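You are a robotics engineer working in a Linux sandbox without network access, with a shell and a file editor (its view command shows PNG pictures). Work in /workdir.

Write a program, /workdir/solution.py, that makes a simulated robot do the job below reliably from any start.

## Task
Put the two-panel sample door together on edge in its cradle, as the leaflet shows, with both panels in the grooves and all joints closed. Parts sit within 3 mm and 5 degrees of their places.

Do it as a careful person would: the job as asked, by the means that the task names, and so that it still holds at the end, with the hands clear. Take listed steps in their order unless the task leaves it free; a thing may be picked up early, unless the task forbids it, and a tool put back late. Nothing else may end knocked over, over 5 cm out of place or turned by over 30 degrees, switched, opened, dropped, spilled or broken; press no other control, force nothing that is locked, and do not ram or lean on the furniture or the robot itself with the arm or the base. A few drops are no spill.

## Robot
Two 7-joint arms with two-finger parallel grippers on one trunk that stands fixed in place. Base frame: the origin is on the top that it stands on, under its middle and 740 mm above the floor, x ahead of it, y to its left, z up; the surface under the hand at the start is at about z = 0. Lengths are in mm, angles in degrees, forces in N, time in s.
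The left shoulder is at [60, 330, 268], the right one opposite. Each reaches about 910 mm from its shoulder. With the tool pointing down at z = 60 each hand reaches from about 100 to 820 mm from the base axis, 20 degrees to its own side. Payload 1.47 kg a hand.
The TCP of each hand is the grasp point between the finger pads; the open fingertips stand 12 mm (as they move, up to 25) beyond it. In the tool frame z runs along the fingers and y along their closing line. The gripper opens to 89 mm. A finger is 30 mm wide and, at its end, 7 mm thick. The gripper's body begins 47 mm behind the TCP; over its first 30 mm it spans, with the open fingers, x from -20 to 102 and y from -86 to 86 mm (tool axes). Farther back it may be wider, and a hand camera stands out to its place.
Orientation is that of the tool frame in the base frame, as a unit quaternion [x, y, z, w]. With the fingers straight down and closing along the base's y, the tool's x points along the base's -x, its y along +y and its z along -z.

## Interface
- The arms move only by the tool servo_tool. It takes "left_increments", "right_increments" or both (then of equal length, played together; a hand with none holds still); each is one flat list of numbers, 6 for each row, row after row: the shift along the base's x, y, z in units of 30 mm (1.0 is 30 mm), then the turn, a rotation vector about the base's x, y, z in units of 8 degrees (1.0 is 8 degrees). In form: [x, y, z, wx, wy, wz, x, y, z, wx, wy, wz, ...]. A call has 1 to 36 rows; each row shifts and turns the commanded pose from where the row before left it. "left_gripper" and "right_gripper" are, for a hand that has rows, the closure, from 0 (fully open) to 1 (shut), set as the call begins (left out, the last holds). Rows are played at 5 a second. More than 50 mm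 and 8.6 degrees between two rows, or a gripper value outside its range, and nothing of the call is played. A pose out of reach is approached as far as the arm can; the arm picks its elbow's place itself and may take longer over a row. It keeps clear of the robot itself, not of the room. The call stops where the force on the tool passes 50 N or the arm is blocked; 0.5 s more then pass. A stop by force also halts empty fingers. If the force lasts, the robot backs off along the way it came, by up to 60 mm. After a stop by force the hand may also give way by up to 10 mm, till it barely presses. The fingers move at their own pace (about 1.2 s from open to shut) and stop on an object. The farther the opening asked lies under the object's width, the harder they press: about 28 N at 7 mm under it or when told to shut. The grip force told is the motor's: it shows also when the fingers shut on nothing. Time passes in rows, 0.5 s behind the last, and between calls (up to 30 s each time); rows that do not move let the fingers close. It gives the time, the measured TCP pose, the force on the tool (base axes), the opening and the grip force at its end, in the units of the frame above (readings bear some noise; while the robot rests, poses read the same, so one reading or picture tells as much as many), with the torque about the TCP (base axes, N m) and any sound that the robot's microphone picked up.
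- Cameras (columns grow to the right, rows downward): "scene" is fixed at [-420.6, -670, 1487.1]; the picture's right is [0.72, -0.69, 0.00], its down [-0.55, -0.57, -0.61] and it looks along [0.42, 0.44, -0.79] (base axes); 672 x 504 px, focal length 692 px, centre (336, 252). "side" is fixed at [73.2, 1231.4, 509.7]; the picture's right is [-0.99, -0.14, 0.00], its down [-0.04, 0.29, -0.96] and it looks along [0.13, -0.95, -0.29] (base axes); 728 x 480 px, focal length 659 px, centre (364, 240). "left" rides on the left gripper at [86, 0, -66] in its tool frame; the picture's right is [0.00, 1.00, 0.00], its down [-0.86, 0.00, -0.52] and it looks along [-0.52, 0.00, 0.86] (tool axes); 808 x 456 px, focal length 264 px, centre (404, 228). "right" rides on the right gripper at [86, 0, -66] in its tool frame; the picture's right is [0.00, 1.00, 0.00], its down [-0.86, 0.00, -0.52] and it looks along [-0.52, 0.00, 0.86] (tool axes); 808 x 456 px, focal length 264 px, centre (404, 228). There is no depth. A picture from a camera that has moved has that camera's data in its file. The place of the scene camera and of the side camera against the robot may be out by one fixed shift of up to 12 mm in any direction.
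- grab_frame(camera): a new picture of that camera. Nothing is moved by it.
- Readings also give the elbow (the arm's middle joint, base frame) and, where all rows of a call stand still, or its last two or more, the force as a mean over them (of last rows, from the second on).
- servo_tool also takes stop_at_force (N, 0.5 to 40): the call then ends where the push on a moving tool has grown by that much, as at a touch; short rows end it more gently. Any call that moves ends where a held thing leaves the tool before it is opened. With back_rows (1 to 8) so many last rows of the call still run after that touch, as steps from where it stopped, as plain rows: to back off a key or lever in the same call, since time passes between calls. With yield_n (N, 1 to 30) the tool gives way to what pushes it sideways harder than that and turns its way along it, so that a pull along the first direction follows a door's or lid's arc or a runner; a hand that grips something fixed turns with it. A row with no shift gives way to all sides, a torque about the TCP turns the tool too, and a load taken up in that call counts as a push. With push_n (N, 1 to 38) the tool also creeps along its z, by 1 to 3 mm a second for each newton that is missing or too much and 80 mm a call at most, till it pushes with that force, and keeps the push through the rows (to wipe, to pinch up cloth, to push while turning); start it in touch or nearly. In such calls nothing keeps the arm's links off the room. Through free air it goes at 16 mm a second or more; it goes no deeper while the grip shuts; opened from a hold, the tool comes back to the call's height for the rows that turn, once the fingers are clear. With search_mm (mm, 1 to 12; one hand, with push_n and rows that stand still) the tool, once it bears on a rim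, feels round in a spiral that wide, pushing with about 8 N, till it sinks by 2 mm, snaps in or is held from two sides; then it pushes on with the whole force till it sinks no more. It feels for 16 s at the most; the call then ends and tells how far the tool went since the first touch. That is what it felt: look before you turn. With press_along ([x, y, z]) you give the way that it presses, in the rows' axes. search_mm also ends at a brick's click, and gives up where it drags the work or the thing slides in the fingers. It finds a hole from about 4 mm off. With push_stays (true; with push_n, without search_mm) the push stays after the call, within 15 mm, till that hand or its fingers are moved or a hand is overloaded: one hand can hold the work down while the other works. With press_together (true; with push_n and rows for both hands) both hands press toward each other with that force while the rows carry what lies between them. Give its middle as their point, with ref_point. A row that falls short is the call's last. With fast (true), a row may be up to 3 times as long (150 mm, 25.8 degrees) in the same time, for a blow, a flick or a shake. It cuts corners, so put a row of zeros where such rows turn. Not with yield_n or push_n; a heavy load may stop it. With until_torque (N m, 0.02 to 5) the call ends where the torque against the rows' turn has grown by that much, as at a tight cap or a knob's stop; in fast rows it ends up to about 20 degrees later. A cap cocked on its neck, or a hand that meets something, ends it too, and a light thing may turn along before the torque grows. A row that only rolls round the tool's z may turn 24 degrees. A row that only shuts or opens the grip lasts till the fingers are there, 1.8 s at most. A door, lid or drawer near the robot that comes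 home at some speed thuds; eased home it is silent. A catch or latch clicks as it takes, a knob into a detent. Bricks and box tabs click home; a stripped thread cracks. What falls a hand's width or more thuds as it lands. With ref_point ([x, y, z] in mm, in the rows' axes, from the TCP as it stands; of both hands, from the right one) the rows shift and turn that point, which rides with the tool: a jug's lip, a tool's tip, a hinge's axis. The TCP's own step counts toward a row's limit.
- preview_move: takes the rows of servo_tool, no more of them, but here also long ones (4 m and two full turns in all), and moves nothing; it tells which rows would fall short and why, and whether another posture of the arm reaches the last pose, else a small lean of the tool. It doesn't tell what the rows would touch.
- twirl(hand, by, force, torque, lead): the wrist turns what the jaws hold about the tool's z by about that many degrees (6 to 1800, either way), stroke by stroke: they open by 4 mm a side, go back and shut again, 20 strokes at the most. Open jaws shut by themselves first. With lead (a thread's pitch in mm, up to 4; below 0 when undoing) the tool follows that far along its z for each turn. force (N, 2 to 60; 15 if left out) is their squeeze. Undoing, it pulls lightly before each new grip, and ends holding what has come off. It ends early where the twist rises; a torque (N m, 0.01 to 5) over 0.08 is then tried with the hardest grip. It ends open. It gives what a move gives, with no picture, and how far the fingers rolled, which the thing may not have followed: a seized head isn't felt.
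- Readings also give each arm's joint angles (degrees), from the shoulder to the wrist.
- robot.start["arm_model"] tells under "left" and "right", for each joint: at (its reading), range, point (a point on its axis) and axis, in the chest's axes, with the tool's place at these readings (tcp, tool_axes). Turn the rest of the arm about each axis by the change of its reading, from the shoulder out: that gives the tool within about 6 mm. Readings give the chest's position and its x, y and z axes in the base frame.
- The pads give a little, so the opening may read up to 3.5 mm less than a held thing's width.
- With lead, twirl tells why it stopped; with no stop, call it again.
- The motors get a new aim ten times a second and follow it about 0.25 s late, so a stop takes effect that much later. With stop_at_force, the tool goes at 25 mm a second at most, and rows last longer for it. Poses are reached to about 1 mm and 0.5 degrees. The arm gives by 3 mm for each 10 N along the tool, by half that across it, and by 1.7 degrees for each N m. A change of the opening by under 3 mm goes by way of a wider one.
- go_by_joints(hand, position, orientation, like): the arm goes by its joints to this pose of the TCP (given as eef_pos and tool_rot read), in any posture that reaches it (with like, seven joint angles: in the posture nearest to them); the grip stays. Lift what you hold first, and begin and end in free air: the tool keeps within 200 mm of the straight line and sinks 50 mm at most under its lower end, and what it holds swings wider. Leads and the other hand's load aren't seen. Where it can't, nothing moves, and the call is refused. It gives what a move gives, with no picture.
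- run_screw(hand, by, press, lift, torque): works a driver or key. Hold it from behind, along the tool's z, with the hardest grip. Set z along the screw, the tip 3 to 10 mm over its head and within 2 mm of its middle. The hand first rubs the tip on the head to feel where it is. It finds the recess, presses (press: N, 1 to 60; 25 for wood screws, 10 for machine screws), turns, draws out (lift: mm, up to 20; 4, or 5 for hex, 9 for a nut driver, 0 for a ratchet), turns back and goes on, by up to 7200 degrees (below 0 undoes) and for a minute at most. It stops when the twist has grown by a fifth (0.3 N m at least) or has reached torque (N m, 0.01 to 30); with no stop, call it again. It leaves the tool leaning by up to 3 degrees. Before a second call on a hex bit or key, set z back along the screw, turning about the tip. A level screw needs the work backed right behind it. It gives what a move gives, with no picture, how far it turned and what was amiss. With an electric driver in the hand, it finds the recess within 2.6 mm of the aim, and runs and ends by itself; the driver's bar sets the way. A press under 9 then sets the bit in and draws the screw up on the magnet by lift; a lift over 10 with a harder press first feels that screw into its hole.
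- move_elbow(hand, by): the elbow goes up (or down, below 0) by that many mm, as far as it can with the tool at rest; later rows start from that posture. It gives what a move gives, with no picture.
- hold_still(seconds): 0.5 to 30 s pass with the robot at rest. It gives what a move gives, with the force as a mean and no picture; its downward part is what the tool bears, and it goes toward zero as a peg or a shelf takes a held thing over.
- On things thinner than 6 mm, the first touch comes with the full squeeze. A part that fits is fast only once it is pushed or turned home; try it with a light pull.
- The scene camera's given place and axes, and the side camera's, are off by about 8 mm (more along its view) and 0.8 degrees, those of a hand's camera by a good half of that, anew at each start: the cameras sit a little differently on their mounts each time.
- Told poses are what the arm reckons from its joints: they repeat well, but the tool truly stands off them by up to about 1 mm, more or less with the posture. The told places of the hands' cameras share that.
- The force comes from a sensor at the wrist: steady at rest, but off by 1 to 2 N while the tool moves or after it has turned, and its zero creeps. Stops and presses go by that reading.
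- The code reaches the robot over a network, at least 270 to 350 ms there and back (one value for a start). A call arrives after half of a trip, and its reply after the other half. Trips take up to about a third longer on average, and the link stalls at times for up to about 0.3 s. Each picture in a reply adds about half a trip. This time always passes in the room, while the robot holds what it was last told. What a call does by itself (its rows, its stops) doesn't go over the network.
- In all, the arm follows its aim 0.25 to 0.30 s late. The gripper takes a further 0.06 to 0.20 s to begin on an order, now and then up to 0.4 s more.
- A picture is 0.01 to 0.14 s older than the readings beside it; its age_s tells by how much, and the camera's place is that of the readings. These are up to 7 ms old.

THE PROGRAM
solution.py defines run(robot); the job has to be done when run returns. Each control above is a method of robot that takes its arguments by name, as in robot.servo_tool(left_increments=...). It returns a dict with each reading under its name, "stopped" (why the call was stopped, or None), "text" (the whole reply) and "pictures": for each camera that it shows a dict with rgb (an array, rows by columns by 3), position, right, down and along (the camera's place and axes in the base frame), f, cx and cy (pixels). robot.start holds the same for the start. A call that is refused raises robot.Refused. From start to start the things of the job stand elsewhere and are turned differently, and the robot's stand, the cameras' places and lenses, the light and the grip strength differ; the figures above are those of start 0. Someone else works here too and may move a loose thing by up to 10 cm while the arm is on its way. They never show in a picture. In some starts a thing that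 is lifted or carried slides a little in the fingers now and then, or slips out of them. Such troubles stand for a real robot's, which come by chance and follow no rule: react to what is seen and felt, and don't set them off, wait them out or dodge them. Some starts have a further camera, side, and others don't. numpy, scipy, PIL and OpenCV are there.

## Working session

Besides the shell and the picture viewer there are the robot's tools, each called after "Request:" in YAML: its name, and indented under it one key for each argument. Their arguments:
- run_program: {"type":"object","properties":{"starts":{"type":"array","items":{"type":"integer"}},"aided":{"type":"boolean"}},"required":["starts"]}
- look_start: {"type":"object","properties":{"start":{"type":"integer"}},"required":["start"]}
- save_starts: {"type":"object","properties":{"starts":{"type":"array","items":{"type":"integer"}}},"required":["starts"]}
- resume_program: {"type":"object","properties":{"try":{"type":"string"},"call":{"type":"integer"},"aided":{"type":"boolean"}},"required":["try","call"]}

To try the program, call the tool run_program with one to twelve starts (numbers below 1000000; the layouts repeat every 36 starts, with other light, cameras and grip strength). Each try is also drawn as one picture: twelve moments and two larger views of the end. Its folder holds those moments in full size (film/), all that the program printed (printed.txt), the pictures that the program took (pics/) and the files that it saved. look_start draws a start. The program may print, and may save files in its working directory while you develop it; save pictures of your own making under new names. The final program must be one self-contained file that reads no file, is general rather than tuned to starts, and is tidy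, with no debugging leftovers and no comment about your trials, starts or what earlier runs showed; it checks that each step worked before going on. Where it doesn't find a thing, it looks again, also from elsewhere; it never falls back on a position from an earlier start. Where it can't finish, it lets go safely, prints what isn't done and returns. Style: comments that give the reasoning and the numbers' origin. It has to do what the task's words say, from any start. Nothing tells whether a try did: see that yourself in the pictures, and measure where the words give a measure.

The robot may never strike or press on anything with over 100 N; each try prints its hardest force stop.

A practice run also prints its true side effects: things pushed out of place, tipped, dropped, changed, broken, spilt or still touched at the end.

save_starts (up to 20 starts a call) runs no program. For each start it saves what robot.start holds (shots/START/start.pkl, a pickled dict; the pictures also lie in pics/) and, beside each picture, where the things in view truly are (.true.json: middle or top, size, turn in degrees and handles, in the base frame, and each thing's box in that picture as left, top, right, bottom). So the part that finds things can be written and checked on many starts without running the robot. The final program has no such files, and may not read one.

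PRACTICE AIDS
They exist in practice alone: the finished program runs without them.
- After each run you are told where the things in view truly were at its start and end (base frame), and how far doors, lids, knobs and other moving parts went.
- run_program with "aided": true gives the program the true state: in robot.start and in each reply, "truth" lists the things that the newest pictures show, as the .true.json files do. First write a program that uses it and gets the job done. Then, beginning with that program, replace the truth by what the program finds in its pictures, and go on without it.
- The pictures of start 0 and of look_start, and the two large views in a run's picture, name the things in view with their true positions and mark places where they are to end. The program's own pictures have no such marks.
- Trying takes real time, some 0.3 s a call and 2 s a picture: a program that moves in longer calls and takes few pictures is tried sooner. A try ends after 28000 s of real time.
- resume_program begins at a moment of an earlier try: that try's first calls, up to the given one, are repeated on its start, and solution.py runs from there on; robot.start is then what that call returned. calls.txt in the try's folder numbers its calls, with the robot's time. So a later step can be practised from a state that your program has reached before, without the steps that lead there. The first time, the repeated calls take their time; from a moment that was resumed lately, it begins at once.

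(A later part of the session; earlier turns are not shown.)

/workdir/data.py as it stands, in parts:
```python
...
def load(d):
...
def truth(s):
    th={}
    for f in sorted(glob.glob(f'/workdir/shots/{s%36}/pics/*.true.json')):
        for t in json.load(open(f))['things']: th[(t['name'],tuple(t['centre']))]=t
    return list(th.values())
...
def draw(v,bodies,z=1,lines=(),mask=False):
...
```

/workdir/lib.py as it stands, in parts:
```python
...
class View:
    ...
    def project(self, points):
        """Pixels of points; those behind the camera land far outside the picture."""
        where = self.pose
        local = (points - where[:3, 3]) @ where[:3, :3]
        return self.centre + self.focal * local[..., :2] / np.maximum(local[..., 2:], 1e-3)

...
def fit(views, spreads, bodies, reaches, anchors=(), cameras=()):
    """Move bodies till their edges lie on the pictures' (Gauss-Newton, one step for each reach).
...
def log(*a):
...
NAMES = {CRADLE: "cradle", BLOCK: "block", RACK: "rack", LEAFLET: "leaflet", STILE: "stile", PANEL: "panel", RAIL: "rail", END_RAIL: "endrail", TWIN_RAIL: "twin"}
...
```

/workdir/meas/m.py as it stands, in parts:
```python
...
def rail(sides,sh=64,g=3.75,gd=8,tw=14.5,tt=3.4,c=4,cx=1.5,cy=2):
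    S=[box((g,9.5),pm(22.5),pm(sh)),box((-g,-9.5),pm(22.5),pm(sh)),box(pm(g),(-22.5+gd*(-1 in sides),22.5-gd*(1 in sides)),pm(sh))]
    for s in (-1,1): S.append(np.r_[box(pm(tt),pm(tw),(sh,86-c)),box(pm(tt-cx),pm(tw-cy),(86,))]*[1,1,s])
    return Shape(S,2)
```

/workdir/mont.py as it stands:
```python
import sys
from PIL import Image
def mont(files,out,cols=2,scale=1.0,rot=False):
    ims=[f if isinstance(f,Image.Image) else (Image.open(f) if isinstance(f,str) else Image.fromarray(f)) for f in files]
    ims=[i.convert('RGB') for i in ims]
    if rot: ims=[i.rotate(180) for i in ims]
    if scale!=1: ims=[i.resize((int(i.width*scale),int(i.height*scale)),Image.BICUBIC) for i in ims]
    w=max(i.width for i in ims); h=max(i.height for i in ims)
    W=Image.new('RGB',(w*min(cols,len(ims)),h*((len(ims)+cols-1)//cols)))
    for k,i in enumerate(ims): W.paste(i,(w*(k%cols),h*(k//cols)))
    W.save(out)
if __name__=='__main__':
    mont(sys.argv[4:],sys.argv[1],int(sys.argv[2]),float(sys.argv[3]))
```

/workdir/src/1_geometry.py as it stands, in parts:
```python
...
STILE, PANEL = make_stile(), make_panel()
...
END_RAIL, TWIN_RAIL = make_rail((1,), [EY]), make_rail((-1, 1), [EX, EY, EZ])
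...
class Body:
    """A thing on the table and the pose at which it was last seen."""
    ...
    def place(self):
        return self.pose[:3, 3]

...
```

Request:
run_program:
  starts: [1,3,5,8,11,12]
  aided: true

```text
start 1: the program ran to its end; ended at 633 s after 287 calls; force stops 0; side effects: none; picture: runs/012_start1/film.png
truly, at the start (base frame, mm): grooved door stile middle [202.0, 429.0, 23.0], turned 101.0 degrees; grooved door stile middle [167.0, -55.0, 23.0], turned -92.0 degrees; door end rail middle [473.0, 235.0, 10.0], turned 52.0 degrees; twin-grooved door rail middle [166.0, 197.0, 10.0], turned 87.0 degrees; door end rail middle [514.0, 119.0, 10.0], turned -135.0 degrees; small primed panel middle [320.0, -250.0, 78.0], turned -90.0 degrees; small primed panel middle [390.0, -250.0, 78.0], turned -90.0 degrees; leaflet middle [562.0, -274.0, 133.0], turned -84.0 degrees
truly, at the end (base frame, mm): grooved door stile middle [196.0, 427.0, 23.0], turned 101.0 degrees; grooved door stile middle [167.0, -55.0, 23.0], turned -92.0 degrees; door end rail middle [473.0, 235.0, 10.0], turned 52.0 degrees; twin-grooved door rail middle [166.0, 197.0, 10.0], turned 87.0 degrees; door end rail middle [514.0, 119.0, 10.0], turned -135.0 degrees; small primed panel middle [320.0, -250.0, 78.0], turned -90.0 degrees; small primed panel middle [390.0, -250.0, 78.0], turned -90.0 degrees; thick washer middle [240.0, -695.0, 24.0], turned -90.0 degrees; thick washer middle [240.0, -745.0, 24.0], turned -90.0 degrees
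['bottom stile', 'middle rail', 'right end rail', 'left end rail', 'left panel', 'right panel', 'top stile']

start 3: the program crashed; ended at 897 s after 391 calls; force stops 0; side effects: sd stile1 is still touched; picture: runs/012_start3/film.png
truly, at the start (base frame, mm): grooved door stile middle [474.0, 148.0, 23.0], turned -118.0 degrees; grooved door stile middle [195.0, -136.0, 23.0], turned -98.0 degrees; door end rail middle [161.0, 120.0, 10.0], turned -82.0 degrees; twin-grooved door rail middle [400.0, 505.0, 10.0], turned -40.0 degrees; door end rail middle [210.0, 305.0, 10.0], turned 168.0 degrees; small primed panel middle [320.0, -300.0, 78.0], turned -90.0 degrees; small primed panel middle [390.0, -300.0, 78.0], turned -90.0 degrees; leaflet middle [556.0, -238.0, 133.0], turned -93.0 degrees
truly, at the end (base frame, mm): grooved door stile middle [325.0, 20.0, 105.0], turned -90.0 degrees; grooved door stile middle [195.0, -136.0, 23.0], turned -98.0 degrees; door end rail middle [161.0, 120.0, 10.0], turned -82.0 degrees; door end rail middle [210.0, 305.0, 10.0], turned 168.0 degrees; small primed panel middle [320.0, -300.0, 78.0], turned -90.0 degrees; small primed panel middle [390.0, -300.0, 78.0], turned -90.0 degrees; leaflet middle [556.0, -238.0, 133.0], turned -93.0 degrees; thick washer middle [240.0, -745.0, 24.0], turned -90.0 degrees
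Traceback (most recent call last):
  File "solution.py", line 1855, in run
    Job(robot).run()
    ~~~~~~~~~~~~~~^^
  File "solution.py", line 1839, in run
    self.advance(seat)
    ~~~~~~~~~~~~^^^^^^
  File "solution.py", line 1661, in advance
    self.set_down(part, plan)
    ~~~~~~~~~~~~~^^^^^^^^^^^^
TypeError: Job.set_down() missing 1 required positional argument: 'stroke'

start 5: the program ran to its end; ended at 369 s after 169 calls; force stops 0; side effects: none; picture: runs/012_start5/film.png
truly, at the start (base frame, mm): grooved door stile middle [361.0, 195.0, 23.0], turned -8.0 degrees; grooved door stile middle [213.0, -148.0, 23.0], turned -81.0 degrees; door end rail middle [114.0, 166.0, 10.0], turned 117.0 degrees; twin-grooved door rail middle [609.0, 238.0, 10.0], turned 26.0 degrees; door end rail middle [427.0, 32.0, 10.0], turned 7.0 degrees; small primed panel middle [321.0, -350.0, 78.0], turned -90.0 degrees; small primed panel middle [390.0, -350.0, 78.0], turned -90.0 degrees; leaflet middle [559.0, -359.0, 133.0], turned -90.0 degrees
truly, at the end (base frame, mm): grooved door stile middle [361.0, 195.0, 23.0], turned -8.0 degrees; grooved door stile middle [213.0, -148.0, 23.0], turned -81.0 degrees; door end rail middle [114.0, 166.0, 10.0], turned 117.0 degrees; twin-grooved door rail middle [609.0, 238.0, 10.0], turned 26.0 degrees; door end rail middle [427.0, 32.0, 10.0], turned 7.0 degrees; small primed panel middle [321.0, -350.0, 78.0], turned -90.0 degrees; small primed panel middle [390.0, -350.0, 78.0], turned -90.0 degrees
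the left arm didn't arrive

start 8: the program ran to its end; ended at 997 s after 479 calls; force stops 0; side effects: none; picture: runs/012_start8/film.png
truly, at the start (base frame, mm): grooved door stile middle [207.0, 244.0, 23.0], turned -90.0 degrees; grooved door stile middle [176.0, -195.0, 23.0], turned -77.0 degrees; door end rail middle [403.0, 413.0, 10.0], turned 48.0 degrees; twin-grooved door rail middle [86.0, 171.0, 10.0], turned -135.0 degrees; door end rail middle [397.0, 146.0, 10.0], turned 12.0 degrees; small primed panel middle [270.0, -300.0, 78.0], turned -90.0 degrees; small primed panel middle [340.0, -300.0, 78.0], turned -90.0 degrees; leaflet middle [503.0, -245.0, 133.0], turned -84.0 degrees
truly, at the end (base frame, mm): grooved door stile middle [275.0, 21.0, 35.0], turned 90.0 degrees; grooved door stile middle [176.0, -195.0, 23.0], turned -77.0 degrees; door end rail middle [403.0, 413.0, 10.0], turned 48.0 degrees; twin-grooved door rail middle [275.0, 21.0, 122.0], turned 89.0 degrees; door end rail middle [397.0, 146.0, 10.0], turned 12.0 degrees; small primed panel middle [270.0, -300.0, 78.0], turned -90.0 degrees; small primed panel middle [340.0, -300.0, 78.0], turned -90.0 degrees
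the right arm didn't arrive

start 11: the program ran to its end; ended at 1175 s after 553 calls; force stops 0; side effects: none; picture: runs/012_start11/film.png
truly, at the start (base frame, mm): grooved door stile middle [160.0, 66.0, 23.0], turned -75.0 degrees; grooved door stile middle [255.0, -209.0, 23.0], turned -87.0 degrees; door end rail middle [572.0, 214.0, 10.0], turned -24.0 degrees; twin-grooved door rail middle [479.0, 386.0, 10.0], turned 128.0 degrees; door end rail middle [537.0, -4.0, 10.0], turned 81.0 degrees; small primed panel middle [321.0, -350.0, 78.0], turned -90.0 degrees; small primed panel middle [390.0, -350.0, 78.0], turned -90.0 degrees; leaflet middle [542.0, -336.0, 133.0], turned -99.0 degrees
truly, at the end (base frame, mm): grooved door stile middle [325.0, -29.0, 35.0], turned -90.0 degrees; grooved door stile middle [255.0, -209.0, 23.0], turned -87.0 degrees; door end rail middle [572.0, 214.0, 10.0], turned -24.0 degrees; twin-grooved door rail middle [479.0, 386.0, 10.0], turned 128.0 degrees; door end rail middle [537.0, -4.0, 10.0], turned 81.0 degrees; small primed panel middle [321.0, -350.0, 78.0], turned -90.0 degrees; small primed panel middle [390.0, -350.0, 78.0], turned -90.0 degrees
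['bottom stile', 'middle rail', 'right end rail', 'left end rail', 'left panel', 'right panel', 'top stile']

start 12: the program crashed; ended at 664 s after 339 calls; force stops 0; side effects: sd stile1 is still touched; picture: runs/012_start12/film.png
truly, at the start (base frame, mm): grooved door stile middle [112.0, 717.0, 23.0], turned -133.0 degrees; grooved door stile middle [230.0, 231.0, 23.0], turned -75.0 degrees; door end rail middle [575.0, 695.0, 10.0], turned -55.0 degrees; twin-grooved door rail middle [179.0, 495.0, 10.0], turned -47.0 degrees; door end rail middle [461.0, 612.0, 10.0], turned -116.0 degrees; small primed panel middle [320.0, 150.0, 78.0], turned -90.0 degrees; small primed panel middle [389.0, 150.0, 78.0], turned -90.0 degrees; leaflet middle [526.0, 338.0, 133.0], turned -90.0 degrees; drilled jig plate middle [324.0, -275.0, 16.0], turned -90.0 degrees
truly, at the end (base frame, mm): grooved door stile middle [325.0, 470.0, 105.0], turned -90.0 degrees; grooved door stile middle [230.0, 231.0, 23.0], turned -75.0 degrees; door end rail middle [575.0, 695.0, 10.0], turned -55.0 degrees; twin-grooved door rail middle [180.0, 496.0, 10.0], turned -46.0 degrees; door end rail middle [461.0, 612.0, 10.0], turned -116.0 degrees; small primed panel middle [320.0, 150.0, 78.0], turned -90.0 degrees; small primed panel middle [389.0, 150.0, 78.0], turned -90.0 degrees; leaflet middle [526.0, 338.0, 133.0], turned -90.0 degrees
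Traceback (most recent call last):
  File "solution.py", line 1855, in run
    Job(robot).run()
    ~~~~~~~~~~~~~~^^
  File "solution.py", line 1839, in run
    self.advance(seat)
    ~~~~~~~~~~~~^^^^^^
  File "solution.py", line 1661, in advance
    self.set_down(part, plan)
    ~~~~~~~~~~~~~^^^^^^^^^^^^
TypeError: Job.set_down() missing 1 required positional argument: 'stroke'
```

```bash
cd /workdir; cat > lg.sh <<'E'
#!/bin/sh
# lg.sh run start [pattern to drop]
grep -v -E "\] (leg|slide|open_to|text|calibrated|surveyed|REFUSED${3:+|$3})" runs/$1_start$2/log.txt | sed -e 's/array//g; s/np.float64//g; s/ u[0-9]*\]/]/' | cut -c1-${W:-170}
E
chmod +x lg.sh; for s in 3 12; do echo "== $s"; ./lg.sh 012 $s "recheck|confirm"; done; grep -c REFUSED runs/012*/log.txt
```

```text
== 3
[c115 p29 t252] grooves (([161., 121., 10.]), ([ 2. , -0.5])) (([211., 305., 10.]), ([0.15, 1.48])) (([400., 506., 10.]), ([2., 2.]))
[c115 p29 t252] == advance bottom stile stile [474.45 148.28 22.65] wanted t 252.30
[c125 p31 t272] pick left cost 0.61 tcp [ 0. 0. 13.53] z [ 0. -0. -1.] width 19.00 43.00 43.00
[c141 p33 t314] TROUBLE the right arm finds no clear way
[c164 p38 t362] searched [([474.01, 148.35])] ('panel', ([ 320.9, -298.6, 78.5])) ('panel', ([ 389.8, -299.6, 78.3])) ('stile', ([473.5, 149.1, 22.7])) ('stile', ([ 195.5
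[c164 p38 t362] == advance bottom stile stile [473.52 149.12 22.73] wanted t 362.40
[c174 p40 t383] pick left cost 0.45 tcp [0. 0. 9.7] z [ 0. -0. -1.] width 19.00 43.00 43.00
[c188 p42 t416] TROUBLE the right arm finds no clear way
[c211 p47 t463] searched [([472.63, 149.01])] ('panel', ([ 320.9, -298.6, 78.5])) ('panel', ([ 389.8, -299.6, 78.3])) ('stile', ([474.1, 149.5, 22.9])) ('stile', ([ 194.9
[c211 p47 t463] == advance bottom stile stile [474.05 149.53 22.88] wanted t 463.70
[c221 p49 t485] pick left cost 0.46 tcp [ 0. 0. 13.53] z [ 0. -0. -1.] width 19.00 43.00 43.00
[c229 p50 t507] NOTICE stile [473.19 149.29 22.49] 107 419
[c232 p51 t513] NOTICE stile [473.19 149.29 22.49] 41 274
[c232 p51 t513] NOTICE endrail [161.79 121.41 9.62] 19 98
[c241 p51 t538] watcher 4.42 [-186.97 -108.38 125.5 ]
[c246 p53 t543] held 2 moved [-0.02 0.59 -0.14 0.07 -0.4 0.03] share 0.87 left [0.14 0.17 0.13 0.06 0.2 0.06] [ 0.05 -0.05 0.17 -0.01 -0.01 -0.01] [ 0.26 0.24 0.4 -0.01 0
[c248 p53 t550] inserted [ 0.36 -0.29 -0.39 0.14 -0.11 0.17]
[c254 p55 t557] seated [ 0.35 -0.33 -0.12 0.01 -0.54 0.04] ((722.5145308744738), 777)
[c257 p55 t567] TROUBLE the right arm didn't arrive
[c277 p60 t604] FORGET stile [325.54 20.2 34.31]
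[c277 p60 t604] searched [([473.19, 149.29])] ('panel', ([ 320.9, -298.6, 78.5])) ('panel', ([ 388.8, -300.2, 76.7])) ('stile', ([ 195.2, -134.6, 22. ])) ('endrail', ([16
[c294 p65 t637] searched [([161.79, 121.41])] ('panel', ([ 320.9, -298.6, 78.5])) ('panel', ([ 388.8, -300.2, 76.7])) ('stile', ([ 195. , -134.5, 22.6])) ('endrail', ([16
[c311 p70 t671] searched [([325.5, 20.5])] ('panel', ([ 320. , -300.4, 78.5])) ('panel', ([ 389.6, -299.1, 80.6])) ('stile', ([ 195. , -134.8, 22.4])) ('endrail', ([161.6
[c311 p70 t671] no look at [ 58. -361.7 20. ] [-0.42 0.22 0.88]
[c322 p73 t691] no look at [ 58. -361.7 20. ] [0.08 0.46 0.88]
[c322 p73 t691] searched [([ 58. , -361.7])] ('panel', ([ 319.9, -300.3, 79.1])) ('panel', ([ 389.5, -299.7, 79.1])) ('stile', ([ 194.5, -135.1, 22.5])) ('endrail', ([161
[c361 p85 t769] searched [] ('panel', ([ 320.4, -299.6, 77.9])) ('panel', ([ 389.9, -299.6, 78. ])) ('stile', ([ 194.6, -134.7, 20.8])) ('endrail', ([160.7, 121.5, 8.1]))
[c361 p85 t769] == advance bottom stile stile [325.59 20.59 33.67] wanted t 769.10
[c367 p87 t784] TROUBLE a part lies where no grasp gets it
[c367 p87 t784] == advance bottom stile stile [325.14 19.86 34.12] wanted t 784.20
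[c373 p89 t826] TROUBLE a part lies where no grasp gets it
[c373 p89 t826] == advance bottom stile stile [325.08 19.83 34.01] in the way t 826.10
[c379 p91 t868] pick left cost 0.65 tcp [ 0. 16.06 -17.35] z [0. 0. 1.] width 19.00 43.00 43.00
== 12
[c48 p13 t108] no look at [325.16 470.39 0.05] [-0.11 0.56 0.82]
[c83 p22 t179] grooves (([178., 496., 10.]), ([1., 1.])) (([461., 613., 10.]), ([ 1. , -0.13])) (([575., 695., 10.]), ([ 1. , -0.32]))
[c83 p22 t179] == advance bottom stile stile [111.68 716.83 22.12] wanted t 179.20
[c86 p23 t186] NOTICE stile [111.68 716.83 22.12] 131 455
[c89 p24 t192] TROUBLE something nearby has moved
[c104 p29 t219] searched [([111.68, 716.83])] ('panel', ([390.7, 151. , 78.8])) ('panel', ([321. , 150.4, 78.8])) ('stile', ([111.6, 717. , 23.1])) ('stile', ([230.5, 231
[c104 p29 t219] == advance bottom stile stile [111.62 717.03 23.1 ] wanted t 219.50
[c110 p31 t235] pick left cost 1.12 tcp [ 0. -6.47 16.5 ] z [ 0. 0.26 -0.97] width 19.00 43.00 43.00
[c124 p33 t272] watcher 4.17 [ 126.25 -125.12 176.67]
[c129 p35 t277] held 2 moved [ 0.19 -0.2 -0.89 -0.06 -0.4 -0.07] share 0.89 left [0.13 0.36 0.2 0.08 0.19 0.06] [ 0.13 0.15 -0.26 0.01 0.04 0.01] [-0.23 0.43 0.07 -0.06 -
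[c131 p35 t283] inserted [-0.25 0.28 -0.21 -0.25 0.29 0.06]
[c137 p37 t290] seated [ 0.16 -0.49 -0.09 0.02 -0.46 0.11] ((646.8754693318109), 698)
[c137 p37 t290] == advance middle rail twin [179.22 496.06 10.09] wanted t 290.20
[c148 p39 t314] pick left cost 4.08 tcp [18.37 0. 49.73] z [-0.71 0. -0.71] width 45.00 69.00 69.00
[c166 p41 t358] watcher 2.84 [ -0.01 -309.16 82.86]
[c171 p43 t363] held 2 moved [ 0.03 -0.25 -0.67 0.11 -0.14 3.18] share 0.82 left [0.21 0.27 0.24 0.09 0.12 0.21] [-0.04 -0.56 -0.64 0.06 0.01 0.02] [ 0.23 -0.19 -0.11 0.0
[c176 p45 t368] held 2 moved [-0.59 -0.05 -0.14 -0.13 -0.19 1.32] share 0.85 left [0.21 0.27 0.26 0.09 0.14 0.27] [ 0.08 -0.44 -0.25 0.04 0.02 0.02] [ 0.14 -0.27 -0.01 0.
[c178 p45 t373] inserted [ 0.07 -0.34 18.09 -0.15 0.09 0.28]
[c183 p47 t377] held 2 moved [-0.2 -0.04 -0.09 -0.07 0.33 1.06] share 0.86 left [0.21 0.28 0.27 0.09 0.13 0.26] [ 0.07 -0.35 -0.07 0.03 0.01 0.04] [ 0.18 -0.2 -0.02 0.03 
[c185 p47 t381] inserted [ 0.78 0.13 20.49 -0.18 -0.06 0.31]
[c190 p49 t385] held 2 moved [-0.07 -0.23 0.08 -0.04 -0.09 -0.02] share 0.83 left [0.21 0.27 0.28 0.09 0.13 0.26] [ 0.08 -0.42 -0. 0.03 0.02 0.03] [ 0.18 -0.17 -0.09 0.04
[c192 p49 t390] inserted [ 0.03 -0.07 20.5 -0.11 -0.25 0.24]
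[c197 p51 t394] held 2 moved [-0.04 0.16 -0.13 -0.02 -0.29 -0.05] share 0.81 left [0.22 0.27 0.32 0.1 0.14 0.27] [ 0.07 -0.48 -0.04 0.04 0.01 0.02] [ 0.19 -0.15 -0.19 0.0
[c199 p51 t399] inserted [-0.26 0.2 18.17 -0.31 0.3 0.29]
[c204 p53 t403] held 2 moved [0.09 0.03 0.55 0.07 0.26 0.38] share 0.83 left [0.21 0.27 0.27 0.09 0.13 0.26] [ 0.08 -0.47 -0.09 0.03 0.01 0.04] [ 0.19 -0.21 -0.14 0.04 -0
[c206 p53 t407] inserted [ 0.57 0.69 21.13 -0.19 -0.28 0. ]
[c211 p55 t412] held 2 moved [-0.26 0. -0.34 -0.08 -0.08 0.04] share 0.88 left [0.21 0.26 0.28 0.1 0.12 0.26] [ 0.11 -0.43 -0.01 0.04 0.01 0.04] [ 0.15 -0.29 -0.03 0.04 -
[c213 p55 t416] inserted [ 0.14 0.58 20.52 0.04 -0.12 0.16]
[c218 p57 t420] held 2 moved [ 0.33 -0.1 -0.27 0. -0.03 -0.11] share 0.84 left [0.21 0.26 0.27 0.09 0.13 0.26] [ 0.06 -0.41 -0.06 0.03 0.02 0.04] [ 0.18 -0.21 -0.09 0.03 
[c220 p57 t424] inserted [ 0.54 -0.36 20.16 -0.1 -0.03 -0.01]
[c221 p57 t425] TROUBLE the middle rail doesn't go in
[c251 p62 t485] FORGET panel [390.72 151.03 78.8 ]
[c251 p62 t485] FORGET stile [325.43 469.9 34.46]
[c251 p62 t485] searched [([178.62, 495.6 ])] ('panel', ([321.2, 150.1, 78.3])) ('stile', ([230.5, 231.3, 22.4])) ('twin', ([179.8, 496.1, 10.1])) ('endrail', ([461.2, 61
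[c266 p67 t511] searched [([390.72, 151.03])] ('panel', ([320.8, 150.8, 79. ])) ('stile', ([230.4, 231.1, 23. ])) ('twin', ([179.8, 495.5, 9.7])) ('endrail', ([461.2, 613
[c281 p72 t538] searched [([325.43, 469.9 ])] ('panel', ([321.1, 149.9, 78.6])) ('stile', ([230.6, 231.1, 22.4])) ('twin', ([180. , 495.8, 9.6])) ('endrail', ([461.1, 612
[c318 p84 t612] searched [] ('panel', ([321.2, 150.5, 78.7])) ('stile', ([231.1, 231.4, 22.9])) ('twin', ([179.9, 496. , 8.9])) ('endrail', ([461.4, 612.9, 9.6])) ('endra
[c318 p84 t612] == advance bottom stile stile [325.07 470.22 34.55] in the way t 612.10
[c326 p86 t636] pick left cost 1.67 tcp [ 0. 9.59 -20.32] z [0. 0.26 0.97] width 19.00 43.00 43.00
runs/012_start1/log.txt:11
runs/012_start11/log.txt:0
runs/012_start12/log.txt:1
runs/012_start3/log.txt:0
runs/012_start5/log.txt:0
runs/012_start8/log.txt:1
```

```bash
cd /workdir && sed -n '/c171 /,/c193 /p' runs/012_start12/log.txt | grep -v text | cut -c1-200; ls runs/012_start12/pics | grep -v json | sed -n '45,52p'; python3 mont.py v/a.png 2 1 $(ls runs/012_start12/pics/*.png | grep -v 000_ | sed -n '45,46p')
```

```text
[c171 p43 t363 u56] held 2 moved [ 0.03 -0.25 -0.67 0.11 -0.14 3.18] share 0.82 left [0.21 0.27 0.24 0.09 0.12 0.21] [-0.04 -0.56 -0.64 0.06 0.01 0.02] [ 0.23 -0.19 -0.11 0.03 -0. 0.01]
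[c172 p43 t365 u56] slide left [ 0.1 -0.7 0.6 -0.1 0.1 -3.2] left [ 0.2 0. -0.4 -0. 0.1 -0. ] F [-0.1 0. -0.2] open 44.90
[c176 p45 t368 u56] held 2 moved [-0.59 -0.05 -0.14 -0.13 -0.19 1.32] share 0.85 left [0.21 0.27 0.26 0.09 0.14 0.27] [ 0.08 -0.44 -0.25 0.04 0.02 0.02] [ 0.14 -0.27 -0.01 0.04 -0.01 0.01]
[c177 p45 t370 u56] slide left [ 0.7 -0.5 0.1 0.1 0.2 -1.3] left [ 0.1 -0.6 -0.1 0. -0.2 -0.2] F [-0.1 0.6 -0.5] open 44.90
[c178 p45 t373 u56] slide left [ 0. 0. -37. -0. -0. 0.] left [ -0.1 0.3 -22.1 0.1 -0.1 -0.3] F [ 0.6 -0.8 1.4] open 44.90 stopped in row 9 (left hand): the force on the tool changed by as much as was 
[c178 p45 t373 u56] inserted [ 0.07 -0.34 18.09 -0.15 0.09 0.28]
[c179 p45 t374 u56] slide left [ 0. 0. 14.9 0. 0. 0. ] left [ 0. 0. 0.6 0. -0.1 -0.2] F [ 0.1 -0.2 -0.4] open 44.90
[c183 p47 t377 u57] held 2 moved [-0.2 -0.04 -0.09 -0.07 0.33 1.06] share 0.86 left [0.21 0.28 0.27 0.09 0.13 0.26] [ 0.07 -0.35 -0.07 0.03 0.01 0.04] [ 0.18 -0.2 -0.02 0.03 -0.01 0.02]
[c184 p47 t379 u57] slide left [-0.1 -0.4 0.2 0.1 -0.3 -1.1] left [ 0.2 -0. 0.1 0.1 0.1 -0.2] F [ 0.2 -0.1 -0.7] open 44.90
[c185 p47 t381 u57] slide left [ 0. 0. -37. 0. -0. 0.] left [ -0.8 -0.1 -24.5 0.2 0.1 -0.3] F [-0.3 -0.1 1.6] open 44.90 stopped in row 8 (left hand): the force on the tool changed by as much as was a
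[c185 p47 t381 u57] inserted [ 0.78 0.13 20.49 -0.18 -0.06 0.31]
[c186 p47 t382 u57] slide left [ 0. 0. 12.5 -0. -0. 0. ] left [ 0.6 -0. 0.7 0.1 0.1 -0.2] F [-0.2 0. -0.4] open 44.90
[c190 p49 t385 u57] held 2 moved [-0.07 -0.23 0.08 -0.04 -0.09 -0.02] share 0.83 left [0.21 0.27 0.28 0.09 0.13 0.26] [ 0.08 -0.42 -0. 0.03 0.02 0.03] [ 0.18 -0.17 -0.09 0.04 -0.01 0.02]
[c191 p49 t387 u57] slide left [ 0.2 0.2 -0.1 0. 0.1 0. ] left [ 0.7 0.2 0.7 0.2 0.1 -0.1] F [-0.1 -0.2 0. ] open 44.90
[c192 p49 t390 u57] slide left [ 0. 0. -37. -0. 0. 0.] left [ -0. 0.1 -24.5 0.1 0.3 -0.2] F [0.2 0.2 1.8] open 44.90 stopped in row 8 (left hand): the force on the tool changed by as much as was asked
[c192 p49 t390 u57] inserted [ 0.03 -0.07 20.5 -0.11 -0.25 0.24]
[c193 p49 t391 u57] slide left [ 0. 0. 12.5 0. -0. 0. ] left [ 0.2 -0.1 0.8 0.2 0.1 -0.1] F [ 0.5 -0.1 -0.5] open 44.90
187_left.png
190_left.png
203_left.png
205_right.png
209_left.png
211_right.png
216_left.png
218_right.png
```

View /workdir/v/a.png

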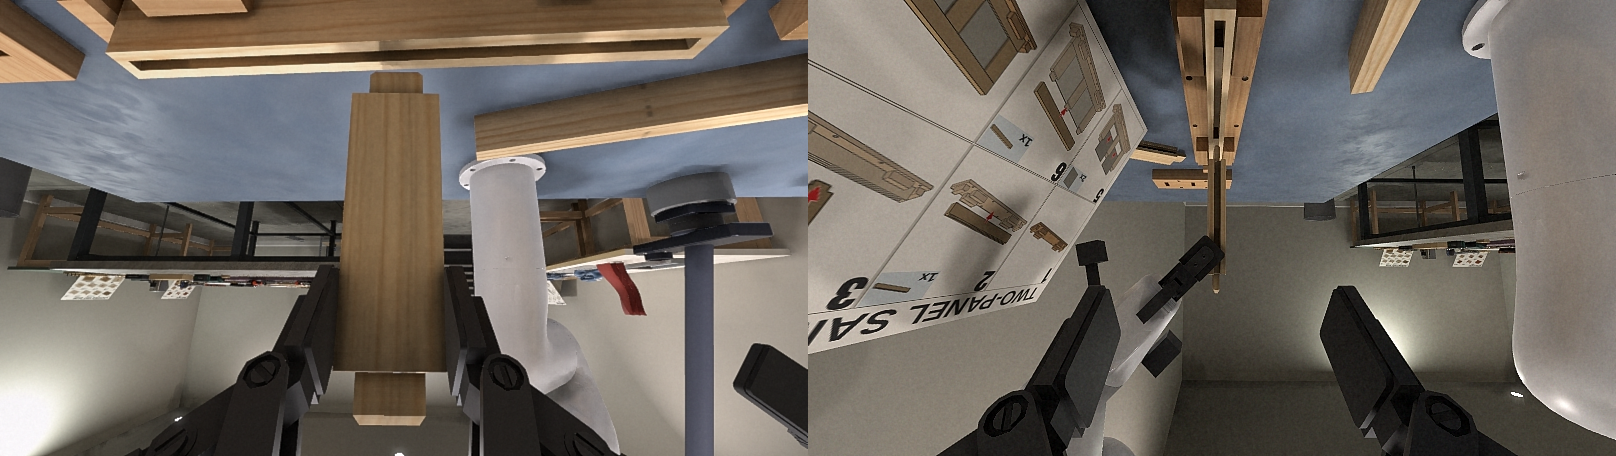

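```bash
cd /workdir && cat >> data.py <<'E'
import re
SH={v:k for k,v in NAMES.items()}
def reload(run,s):
    """views of a full run, with the cameras as surveyed, the bodies as then known, and the truth"""
    d=f'/workdir/runs/{run}_start{s}'; cams,views,R=load(d)
    line=[l for l in open(d+'/log.txt') if 'surveyed' in l][0]
    for h,m in zip(('left','right'),re.findall(r'array\(\[(.*?)\]\)',line)):
        cams[h].error=np.array(eval(m)); cams[h].table_warmth=np.median([np.percentile(v.warmth,15) for v in views[:12] if v.hand==h])
    T={r[1]:r[2] for r in R if r[0]=='truth'}
    for i,(v,r) in enumerate(zip(views,[r for r in R if r[0]=='view'])):
        v.bodies=[Body(SH[n],p) for n,p in r[5]]; v.truth=T.get(i)
    return cams,views
def crop(v,bodies,at,half=50,z=4):
    im=draw(v,bodies,z); u=((v.project(np.array(at,float))+.5)*z).astype(int); h=half*z
    return np.pad(im,((h,h),(h,h),(0,0)))[u[1]:u[1]+2*h,u[0]:u[0]+2*h]
E
cat > t6.py <<'E'
from data import *
cams,V=reload('012',12)
for i in (44,46,48,50):
    print([t for t in (V[i+1].truth['things'] if isinstance(V[i+1].truth,dict) else V[i+1].truth) if 'twin' in t['name'] or 'stile' in t['name']][::2])
B=V[48].bodies; rail=[b for b in B if b.shape is TWIN_RAIL][0]; st=[b for b in B if b.shape is STILE and b.place[2]>30][0]
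vs=V[48:50]
fit(vs,{rail:np.array([6,.4,6,.3,6,.3])},B,(3,2,1.5,1.5),anchors=[B[0]])
print(rail.pose,st.pose,B[0].pose)
mont([crop(v,bb,[325,470,62],40,5) for v in vs for bb in ([],B)],'v/a.png',4)
E
python3 t6.py | cut -c1-700
```

```text
[{'name': 'grooved door stile', 'centre': [325.0, 470.0, 35.0], 'size': [340.0, 19.0, 45.0], 'yaw': -90.0, 'tilt': 0, 'foot_top_z': [12.0, 57.0]}, {'name': 'twin-grooved door rail', 'centre': [325.0, 470.0, 156.0], 'size': [45.0, 19.0, 172.0], 'yaw': 87.0, 'tilt': 180, 'foot_top_z': [70.0, 242.0]}]
[{'name': 'grooved door stile', 'centre': [325.0, 470.0, 35.0], 'size': [340.0, 19.0, 45.0], 'yaw': -90.0, 'tilt': 0, 'foot_top_z': [12.0, 57.0]}, {'name': 'twin-grooved door rail', 'centre': [325.0, 470.0, 155.0], 'size': [45.0, 19.0, 172.0], 'yaw': 86.0, 'tilt': 180, 'foot_top_z': [69.0, 241.0]}]
[{'name': 'grooved door stile', 'centre': [325.0, 470.0, 35.0], 'size': [340.0, 19.0, 45.0], 'yaw': -90.0, 'tilt': 0, 'foot_top_z': [12.0, 57.0]}, {'name': 'twin-grooved door rail', 'centre': [325.0, 470.0, 155.0], 'size': [45.0, 19.0, 172.0], 'yaw': 85.0, 'tilt': 180, 'foot_top_z': [69.0, 241.0]}]
[{'name': 'grooved door stile', 'centre': [324.0, 470.0, 35.0], 'size': [340.0, 19.0, 45.0], 'yaw': -90.0, 'tilt': 0, 'foot_top_z': [12.0, 57.0]}, {'name': 'twin-grooved door rail', 'centre': [326.0, 471.0, 156.0], 'size': [45.0, 19.0, 172.0], 'yaw': 85.0, 'tilt': 180, 'foot_top_z': [70.0, 242.0]}]
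[[  1.    -0.    -0.   324.72]
 [  0.     1.     0.   470.12]
 [  0.    -0.     1.   154.19]
 [  0.     0.     0.     1.  ]] [[ -1.     0.    -0.01 325.43]
 [ -0.    -1.    -0.   469.9 ]
 [ -0.01  -0.     1.    34.46]
 [  0.     0.     0.     1.  ]] [[  1.    -0.     0.   325.26]
 [  0.     1.    -0.   470.39]
 [ -0.     0.     1.     0.05]
 [  0.     0.     0.     1.  ]]
```

View /workdir/v/a.png

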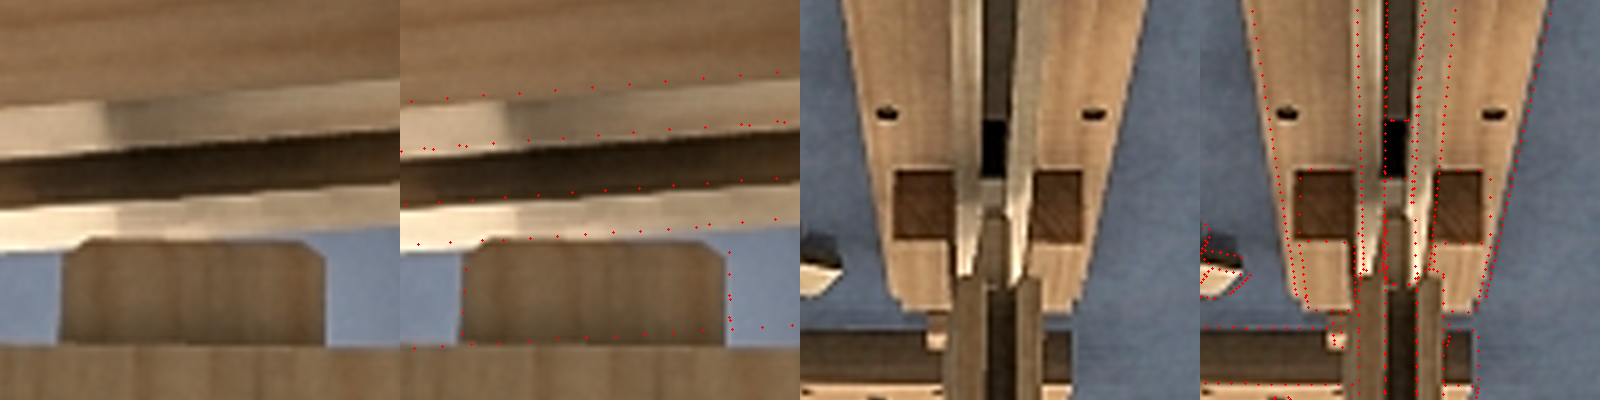

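```bash
cd /workdir && for s in 1 5 8 11; do echo "== $s"; W=130 ./lg.sh 012 $s "recheck|confirm|searched|no look" | head -32; done; grep -h -B1 "didn't arrive" runs/012*/log.txt | cut -c1-300
```

```text
== 1
[c85 p23 t185] grooves (([513., 118., 10.]), ([ 1. , -0.08])) (([473., 233., 10.]), ([-0.39, 1. ])) (([166., 196., 10.]), ([1., 1.
[c85 p23 t185] == advance bottom stile stile [201.85 427.72 22.33] wanted t 185.40
[c91 p25 t199] pick left cost 2.67 tcp [ 0. -6.47 16.5 ] z [ 0. 0.26 -0.97] width 19.00 43.00 43.00
[c100 p27 t221] NOTICE stile [201.56 427.78 23.24] 68 391
[c108 p27 t239] TROUBLE the right arm finds no clear way
[c123 p28 t278] NOTICE stile [201.56 427.78 23.24] 125 482
[c135 p32 t301] == advance bottom stile stile [199.76 427.39 23. ] wanted t 301.10
[c141 p34 t315] pick left cost 2.75 tcp [ 0. -6.47 16.5 ] z [ 0. 0.26 -0.97] width 19.00 43.00 43.00
[c147 p35 t332] NOTICE stile [199.48 427.31 22.94] 100 398
[c150 p36 t338] NOTICE stile [199.48 427.31 22.94] 75 390
[c158 p36 t356] TROUBLE the right arm finds no clear way
[c186 p41 t420] == advance bottom stile stile [198.4 427.4 22.93] wanted t 420.30
[c192 p43 t434] pick left cost 2.85 tcp [ 0. -6.47 20.32] z [ 0. 0.26 -0.97] width 19.00 43.00 43.00
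[c201 p45 t455] NOTICE stile [198.39 426.39 23.25] 87 394
[c208 p45 t472] TROUBLE the right arm finds no clear way
[c238 p50 t540] == advance bottom stile stile [196.75 426.12 23.07] wanted t 540.70
[c244 p52 t554] pick left cost 3.03 tcp [ 0. -6.47 16.5 ] z [ 0. 0.26 -0.97] width 19.00 43.00 43.00
[c256 p54 t580] NOTICE stile [196.73 425.44 23.07] 104 391
[c263 p54 t596] TROUBLE the right arm finds no clear way
== 5
[c56 p15 t128] NOTICE stile [ 212.25 -146.72 22.26] 50 212
[c89 p24 t191] NOTICE stile [360.41 195.38 23.68] 60 218
[c92 p25 t197] NOTICE rail [113.53 166.71 10.93] 49 217
[c114 p29 t247] TROUBLE the left arm didn't arrive
[c153 p40 t324] TROUBLE the left arm didn't arrive
[c164 p42 t348] grooves (([426., 33., 9.]), ([-0.3, 1. ])) (([113., 167., 10.]), ([-0.49, 1. ])) (([607., 239., 10.]), ([0.66, 1. 
[c164 p42 t348] == advance bottom stile stile [360.1 196.1 22.97] wanted t 348.30
[c166 p42 t358] TROUBLE the left arm didn't arrive
[c166 p42 t358] == advance bottom stile stile [360.1 196.1 22.97] wanted t 358.10
[c166 p42 t358] TROUBLE the left arm finds no clear way
== 8
[c64 p17 t141] NOTICE rail [396.43 146.44 9.36] 26 88
[c106 p28 t216] grooves (([396., 146., 10.]), ([-0.32, 1. ])) (([403., 412., 10.]), ([-0.19, 1. ])) (([ 86., 171., 9.]), ([1., 1.]
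[c106 p28 t216] == advance bottom stile stile [206.99 243.99 23.27] wanted t 216.50
[c114 p30 t231] pick right cost 0.97 tcp [ 0. 6.47 16.5 ] z [ 0. -0.26 -0.97] width 19.00 43.00 43.00
[c130 p32 t271] watcher 2.35 [233.18 64.42 64.94]
[c135 p34 t277] held 2 moved [ 0.96 0.04 1.03 0.14 -0.14 -0.22] share 0.76 left [0.16 0.47 0.13 0.07 0.21 0.07] [ 0.24 0.02 -0.37 
[c137 p34 t283] inserted [ 0.33 -0.15 0.61 0.14 -0.05 -0.03]
[c143 p36 t290] seated [-0.52 0.54 -1.53 0.02 0.34 -0. ] ((610.431449062393), 680)
[c143 p36 t290] == advance middle rail twin [ 86.1 171. 9.2] wanted t 290.80
[c154 p38 t316] pick left cost 3.69 tcp [-19.27 0. -5.53] z [0.71 0. 0.71] width 45.00 69.00 69.00
[c166 p40 t342] NOTICE twin [ 86.62 170.91 9.02] 27 105
[c172 p40 t360] watcher 2.88 [ 0.32 -309.45 83.11]
[c175 p41 t364] NOTICE stile [274.68 20.67 33. ] 78 362
[c177 p42 t365] held 2 moved [ 1.56 -0.35 -0.74 -0.15 -0.26 0.82] share 0.88 left [0.23 0.22 0.2 0.12 0.12 0.28] [ 0.17 -0.32 -0.3
[c179 p42 t371] inserted [ 0.15 0.03 0.75 0.2 -0. -0.04]
[c183 p43 t377] NOTICE stile [274.68 20.67 33. ] 55 374
[c185 p44 t378] seated [-0.55 0.66 -0.48 -0.14 -0.05 -0.08] ((406.4677975342306), 441)
[c188 p44 t390] TROUBLE the left arm didn't arrive
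[c208 p49 t427] FORGET stile [274.68 20.67 33. ]
[c300 p78 t617] == advance bottom stile stile [ 176.94 -195.35 22.38] wanted t 617.30
[c301 p78 t631] TROUBLE the right arm didn't arrive
[c383 p102 t791] == advance bottom stile stile [ 176.84 -195.49 22.46] wanted t 791.30
[c390 p103 t812] TROUBLE the right arm didn't arrive
[c470 p127 t967] == advance bottom stile stile [ 176.72 -195.69 22. ] wanted t 967.30
[c476 p128 t992] TROUBLE the right arm didn't arrive
== 11
[c44 p12 t104] NOTICE stile [ 254.07 -209.19 22.81] 17 88
[c56 p15 t128] NOTICE stile [159.1 65.57 22.35] 48 231
[c56 p15 t128] NOTICE stile [ 254.07 -209.19 22.81] 51 300
[c79 p21 t173] NOTICE stile [ 254.17 -209.29 22.56] 39 285
[c85 p23 t183] NOTICE stile [159.85 65.69 21.77] 122 519
[c85 p23 t183] NOTICE stile [ 254.71 -209.14 22.2 ] 48 300
[c88 p24 t188] NOTICE stile [159.85 65.69 21.77] 134 529
[c103 p28 t218] NOTICE stile [ 253.78 -208.98 24.33] 33 116
[c103 p28 t218] NOTICE rail [534.24 -4.58 11.6 ] 42 217
[c117 p31 t244] NOTICE rail [570.35 212.81 10.61] 39 217
[c123 p33 t256] grooves (([537., -4., 9.]), ([ 1. , -0.29])) (([572., 215., 10.]), ([-0.39, 1. ])) (([479., 386., 10.]), ([1., 1.]
[c123 p33 t256] == advance bottom stile stile [159.4 65.12 24.68] wanted t 256.30
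[c126 p34 t261] NOTICE stile [ 253.78 -208.98 24.33] 35 184
[c129 p35 t271] TROUBLE something nearby has moved
[c146 p40 t300] NOTICE stile [159.69 66.74 22.47] 123 475
[c170 p47 t346] NOTICE endrail [570.18 213.39 7.96] 58 223
[c173 p48 t351] NOTICE endrail [570.18 213.39 7.96] 72 256
[c185 p52 t371] NOTICE stile [162.85 67.37 24.66] 144 533
[c194 p55 t389] == advance bottom stile stile [159.7 65.81 22.54] wanted t 389.20
[c200 p57 t406] pick right cost 1.23 tcp [ 0. 0. 13.53] z [ 0. -0. -1.] width 19.00 43.00 43.00
[c207 p58 t426] NOTICE stile [159.57 66.99 22.88] 125 418
[c210 p59 t432] NOTICE stile [159.57 66.99 22.88] 54 284
[c216 p59 t447] watcher 2.59 [233.41 61.15 65.16]
[c221 p61 t453] NOTICE panel [ 320.05 -349.52 80.78] 28 100
[c221 p61 t453] held 2 moved [-0.01 -2.13 -0.68 -0.04 1.47 -0.04] share 0.76 left [0.14 0.36 0.12 0.06 0.23 0.06] [ 0.38 -0.07 -0.
[c223 p61 t460] inserted [-0.5 0.69 0.02 -0.05 0.15 -0.01]
[c229 p63 t467] NOTICE panel [ 320.05 -349.52 80.78] 25 100
[c229 p63 t467] seated [ 0.4 0.64 -0.29 -0.03 -0.14 0.03] ((591.3473044498896), 626)
[c249 p68 t503] FORGET stile [324.65 -29.5 34.19]
[c276 p76 t556] NOTICE stile [321.36 -31.71 55.37] 99 415
[c282 p78 t566] == advance bottom stile stile [321.04 -31.61 55.67] wanted t 566.50
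[c288 p80 t577] NOTICE stile [321.04 -31.61 55.67] 46 449
[c257 p55 t567 u78] leg right [ 57. -361. 859.] [-23. -88. -4. 125. -41. 15. -13.] off 93 open 88.70
[c257 p55 t567 u78] TROUBLE the right arm didn't arrive
--
[c114 p29 t247 u39] leg left [ 73. 56. 750.] [ 72. -50. 9. 97. -3. 66. -114.] off 48 open 89.00
[c114 p29 t247 u39] TROUBLE the left arm didn't arrive
--
[c153 p40 t324 u50] leg left [ 3. 281. 777.] [ 132. -75. -3. 103. 10. 70. -113.] off 113 open 89.00
[c153 p40 t324 u50] TROUBLE the left arm didn't arrive
--
[c166 p42 t358 u56] leg left [-181. 70. 555.] [111. -51. 25. 125. -23. 59. -60.] off 141 open 89.00
[c166 p42 t358 u56] TROUBLE the left arm didn't arrive
--
[c188 p44 t390 u55] leg left [184. 99. 570.] [ 77. -55. -1. 116. -15. 82. -43.] off 169 open 69.20
[c188 p44 t390 u55] TROUBLE the left arm didn't arrive
--
[c301 p78 t631 u91] leg right [ -31. -159. 393.] [ 69. -103. 13. 154. 30. 87. -69.] off 172 open 43.30
[c301 p78 t631 u91] TROUBLE the right arm didn't arrive
--
[c390 p103 t812 u108] leg right [ 67. -223. 673.] [117. -87. -5. 121. -5. 71. -47.] off 64 open 43.30
[c390 p103 t812 u108] TROUBLE the right arm didn't arrive
--
[c476 p128 t992 u129] leg right [ -27. -246. 521.] [ 139. -52. 28. 115. -33. 124. -116.] off 131 open 43.30
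[c476 p128 t992 u129] TROUBLE the right arm didn't arrive
```

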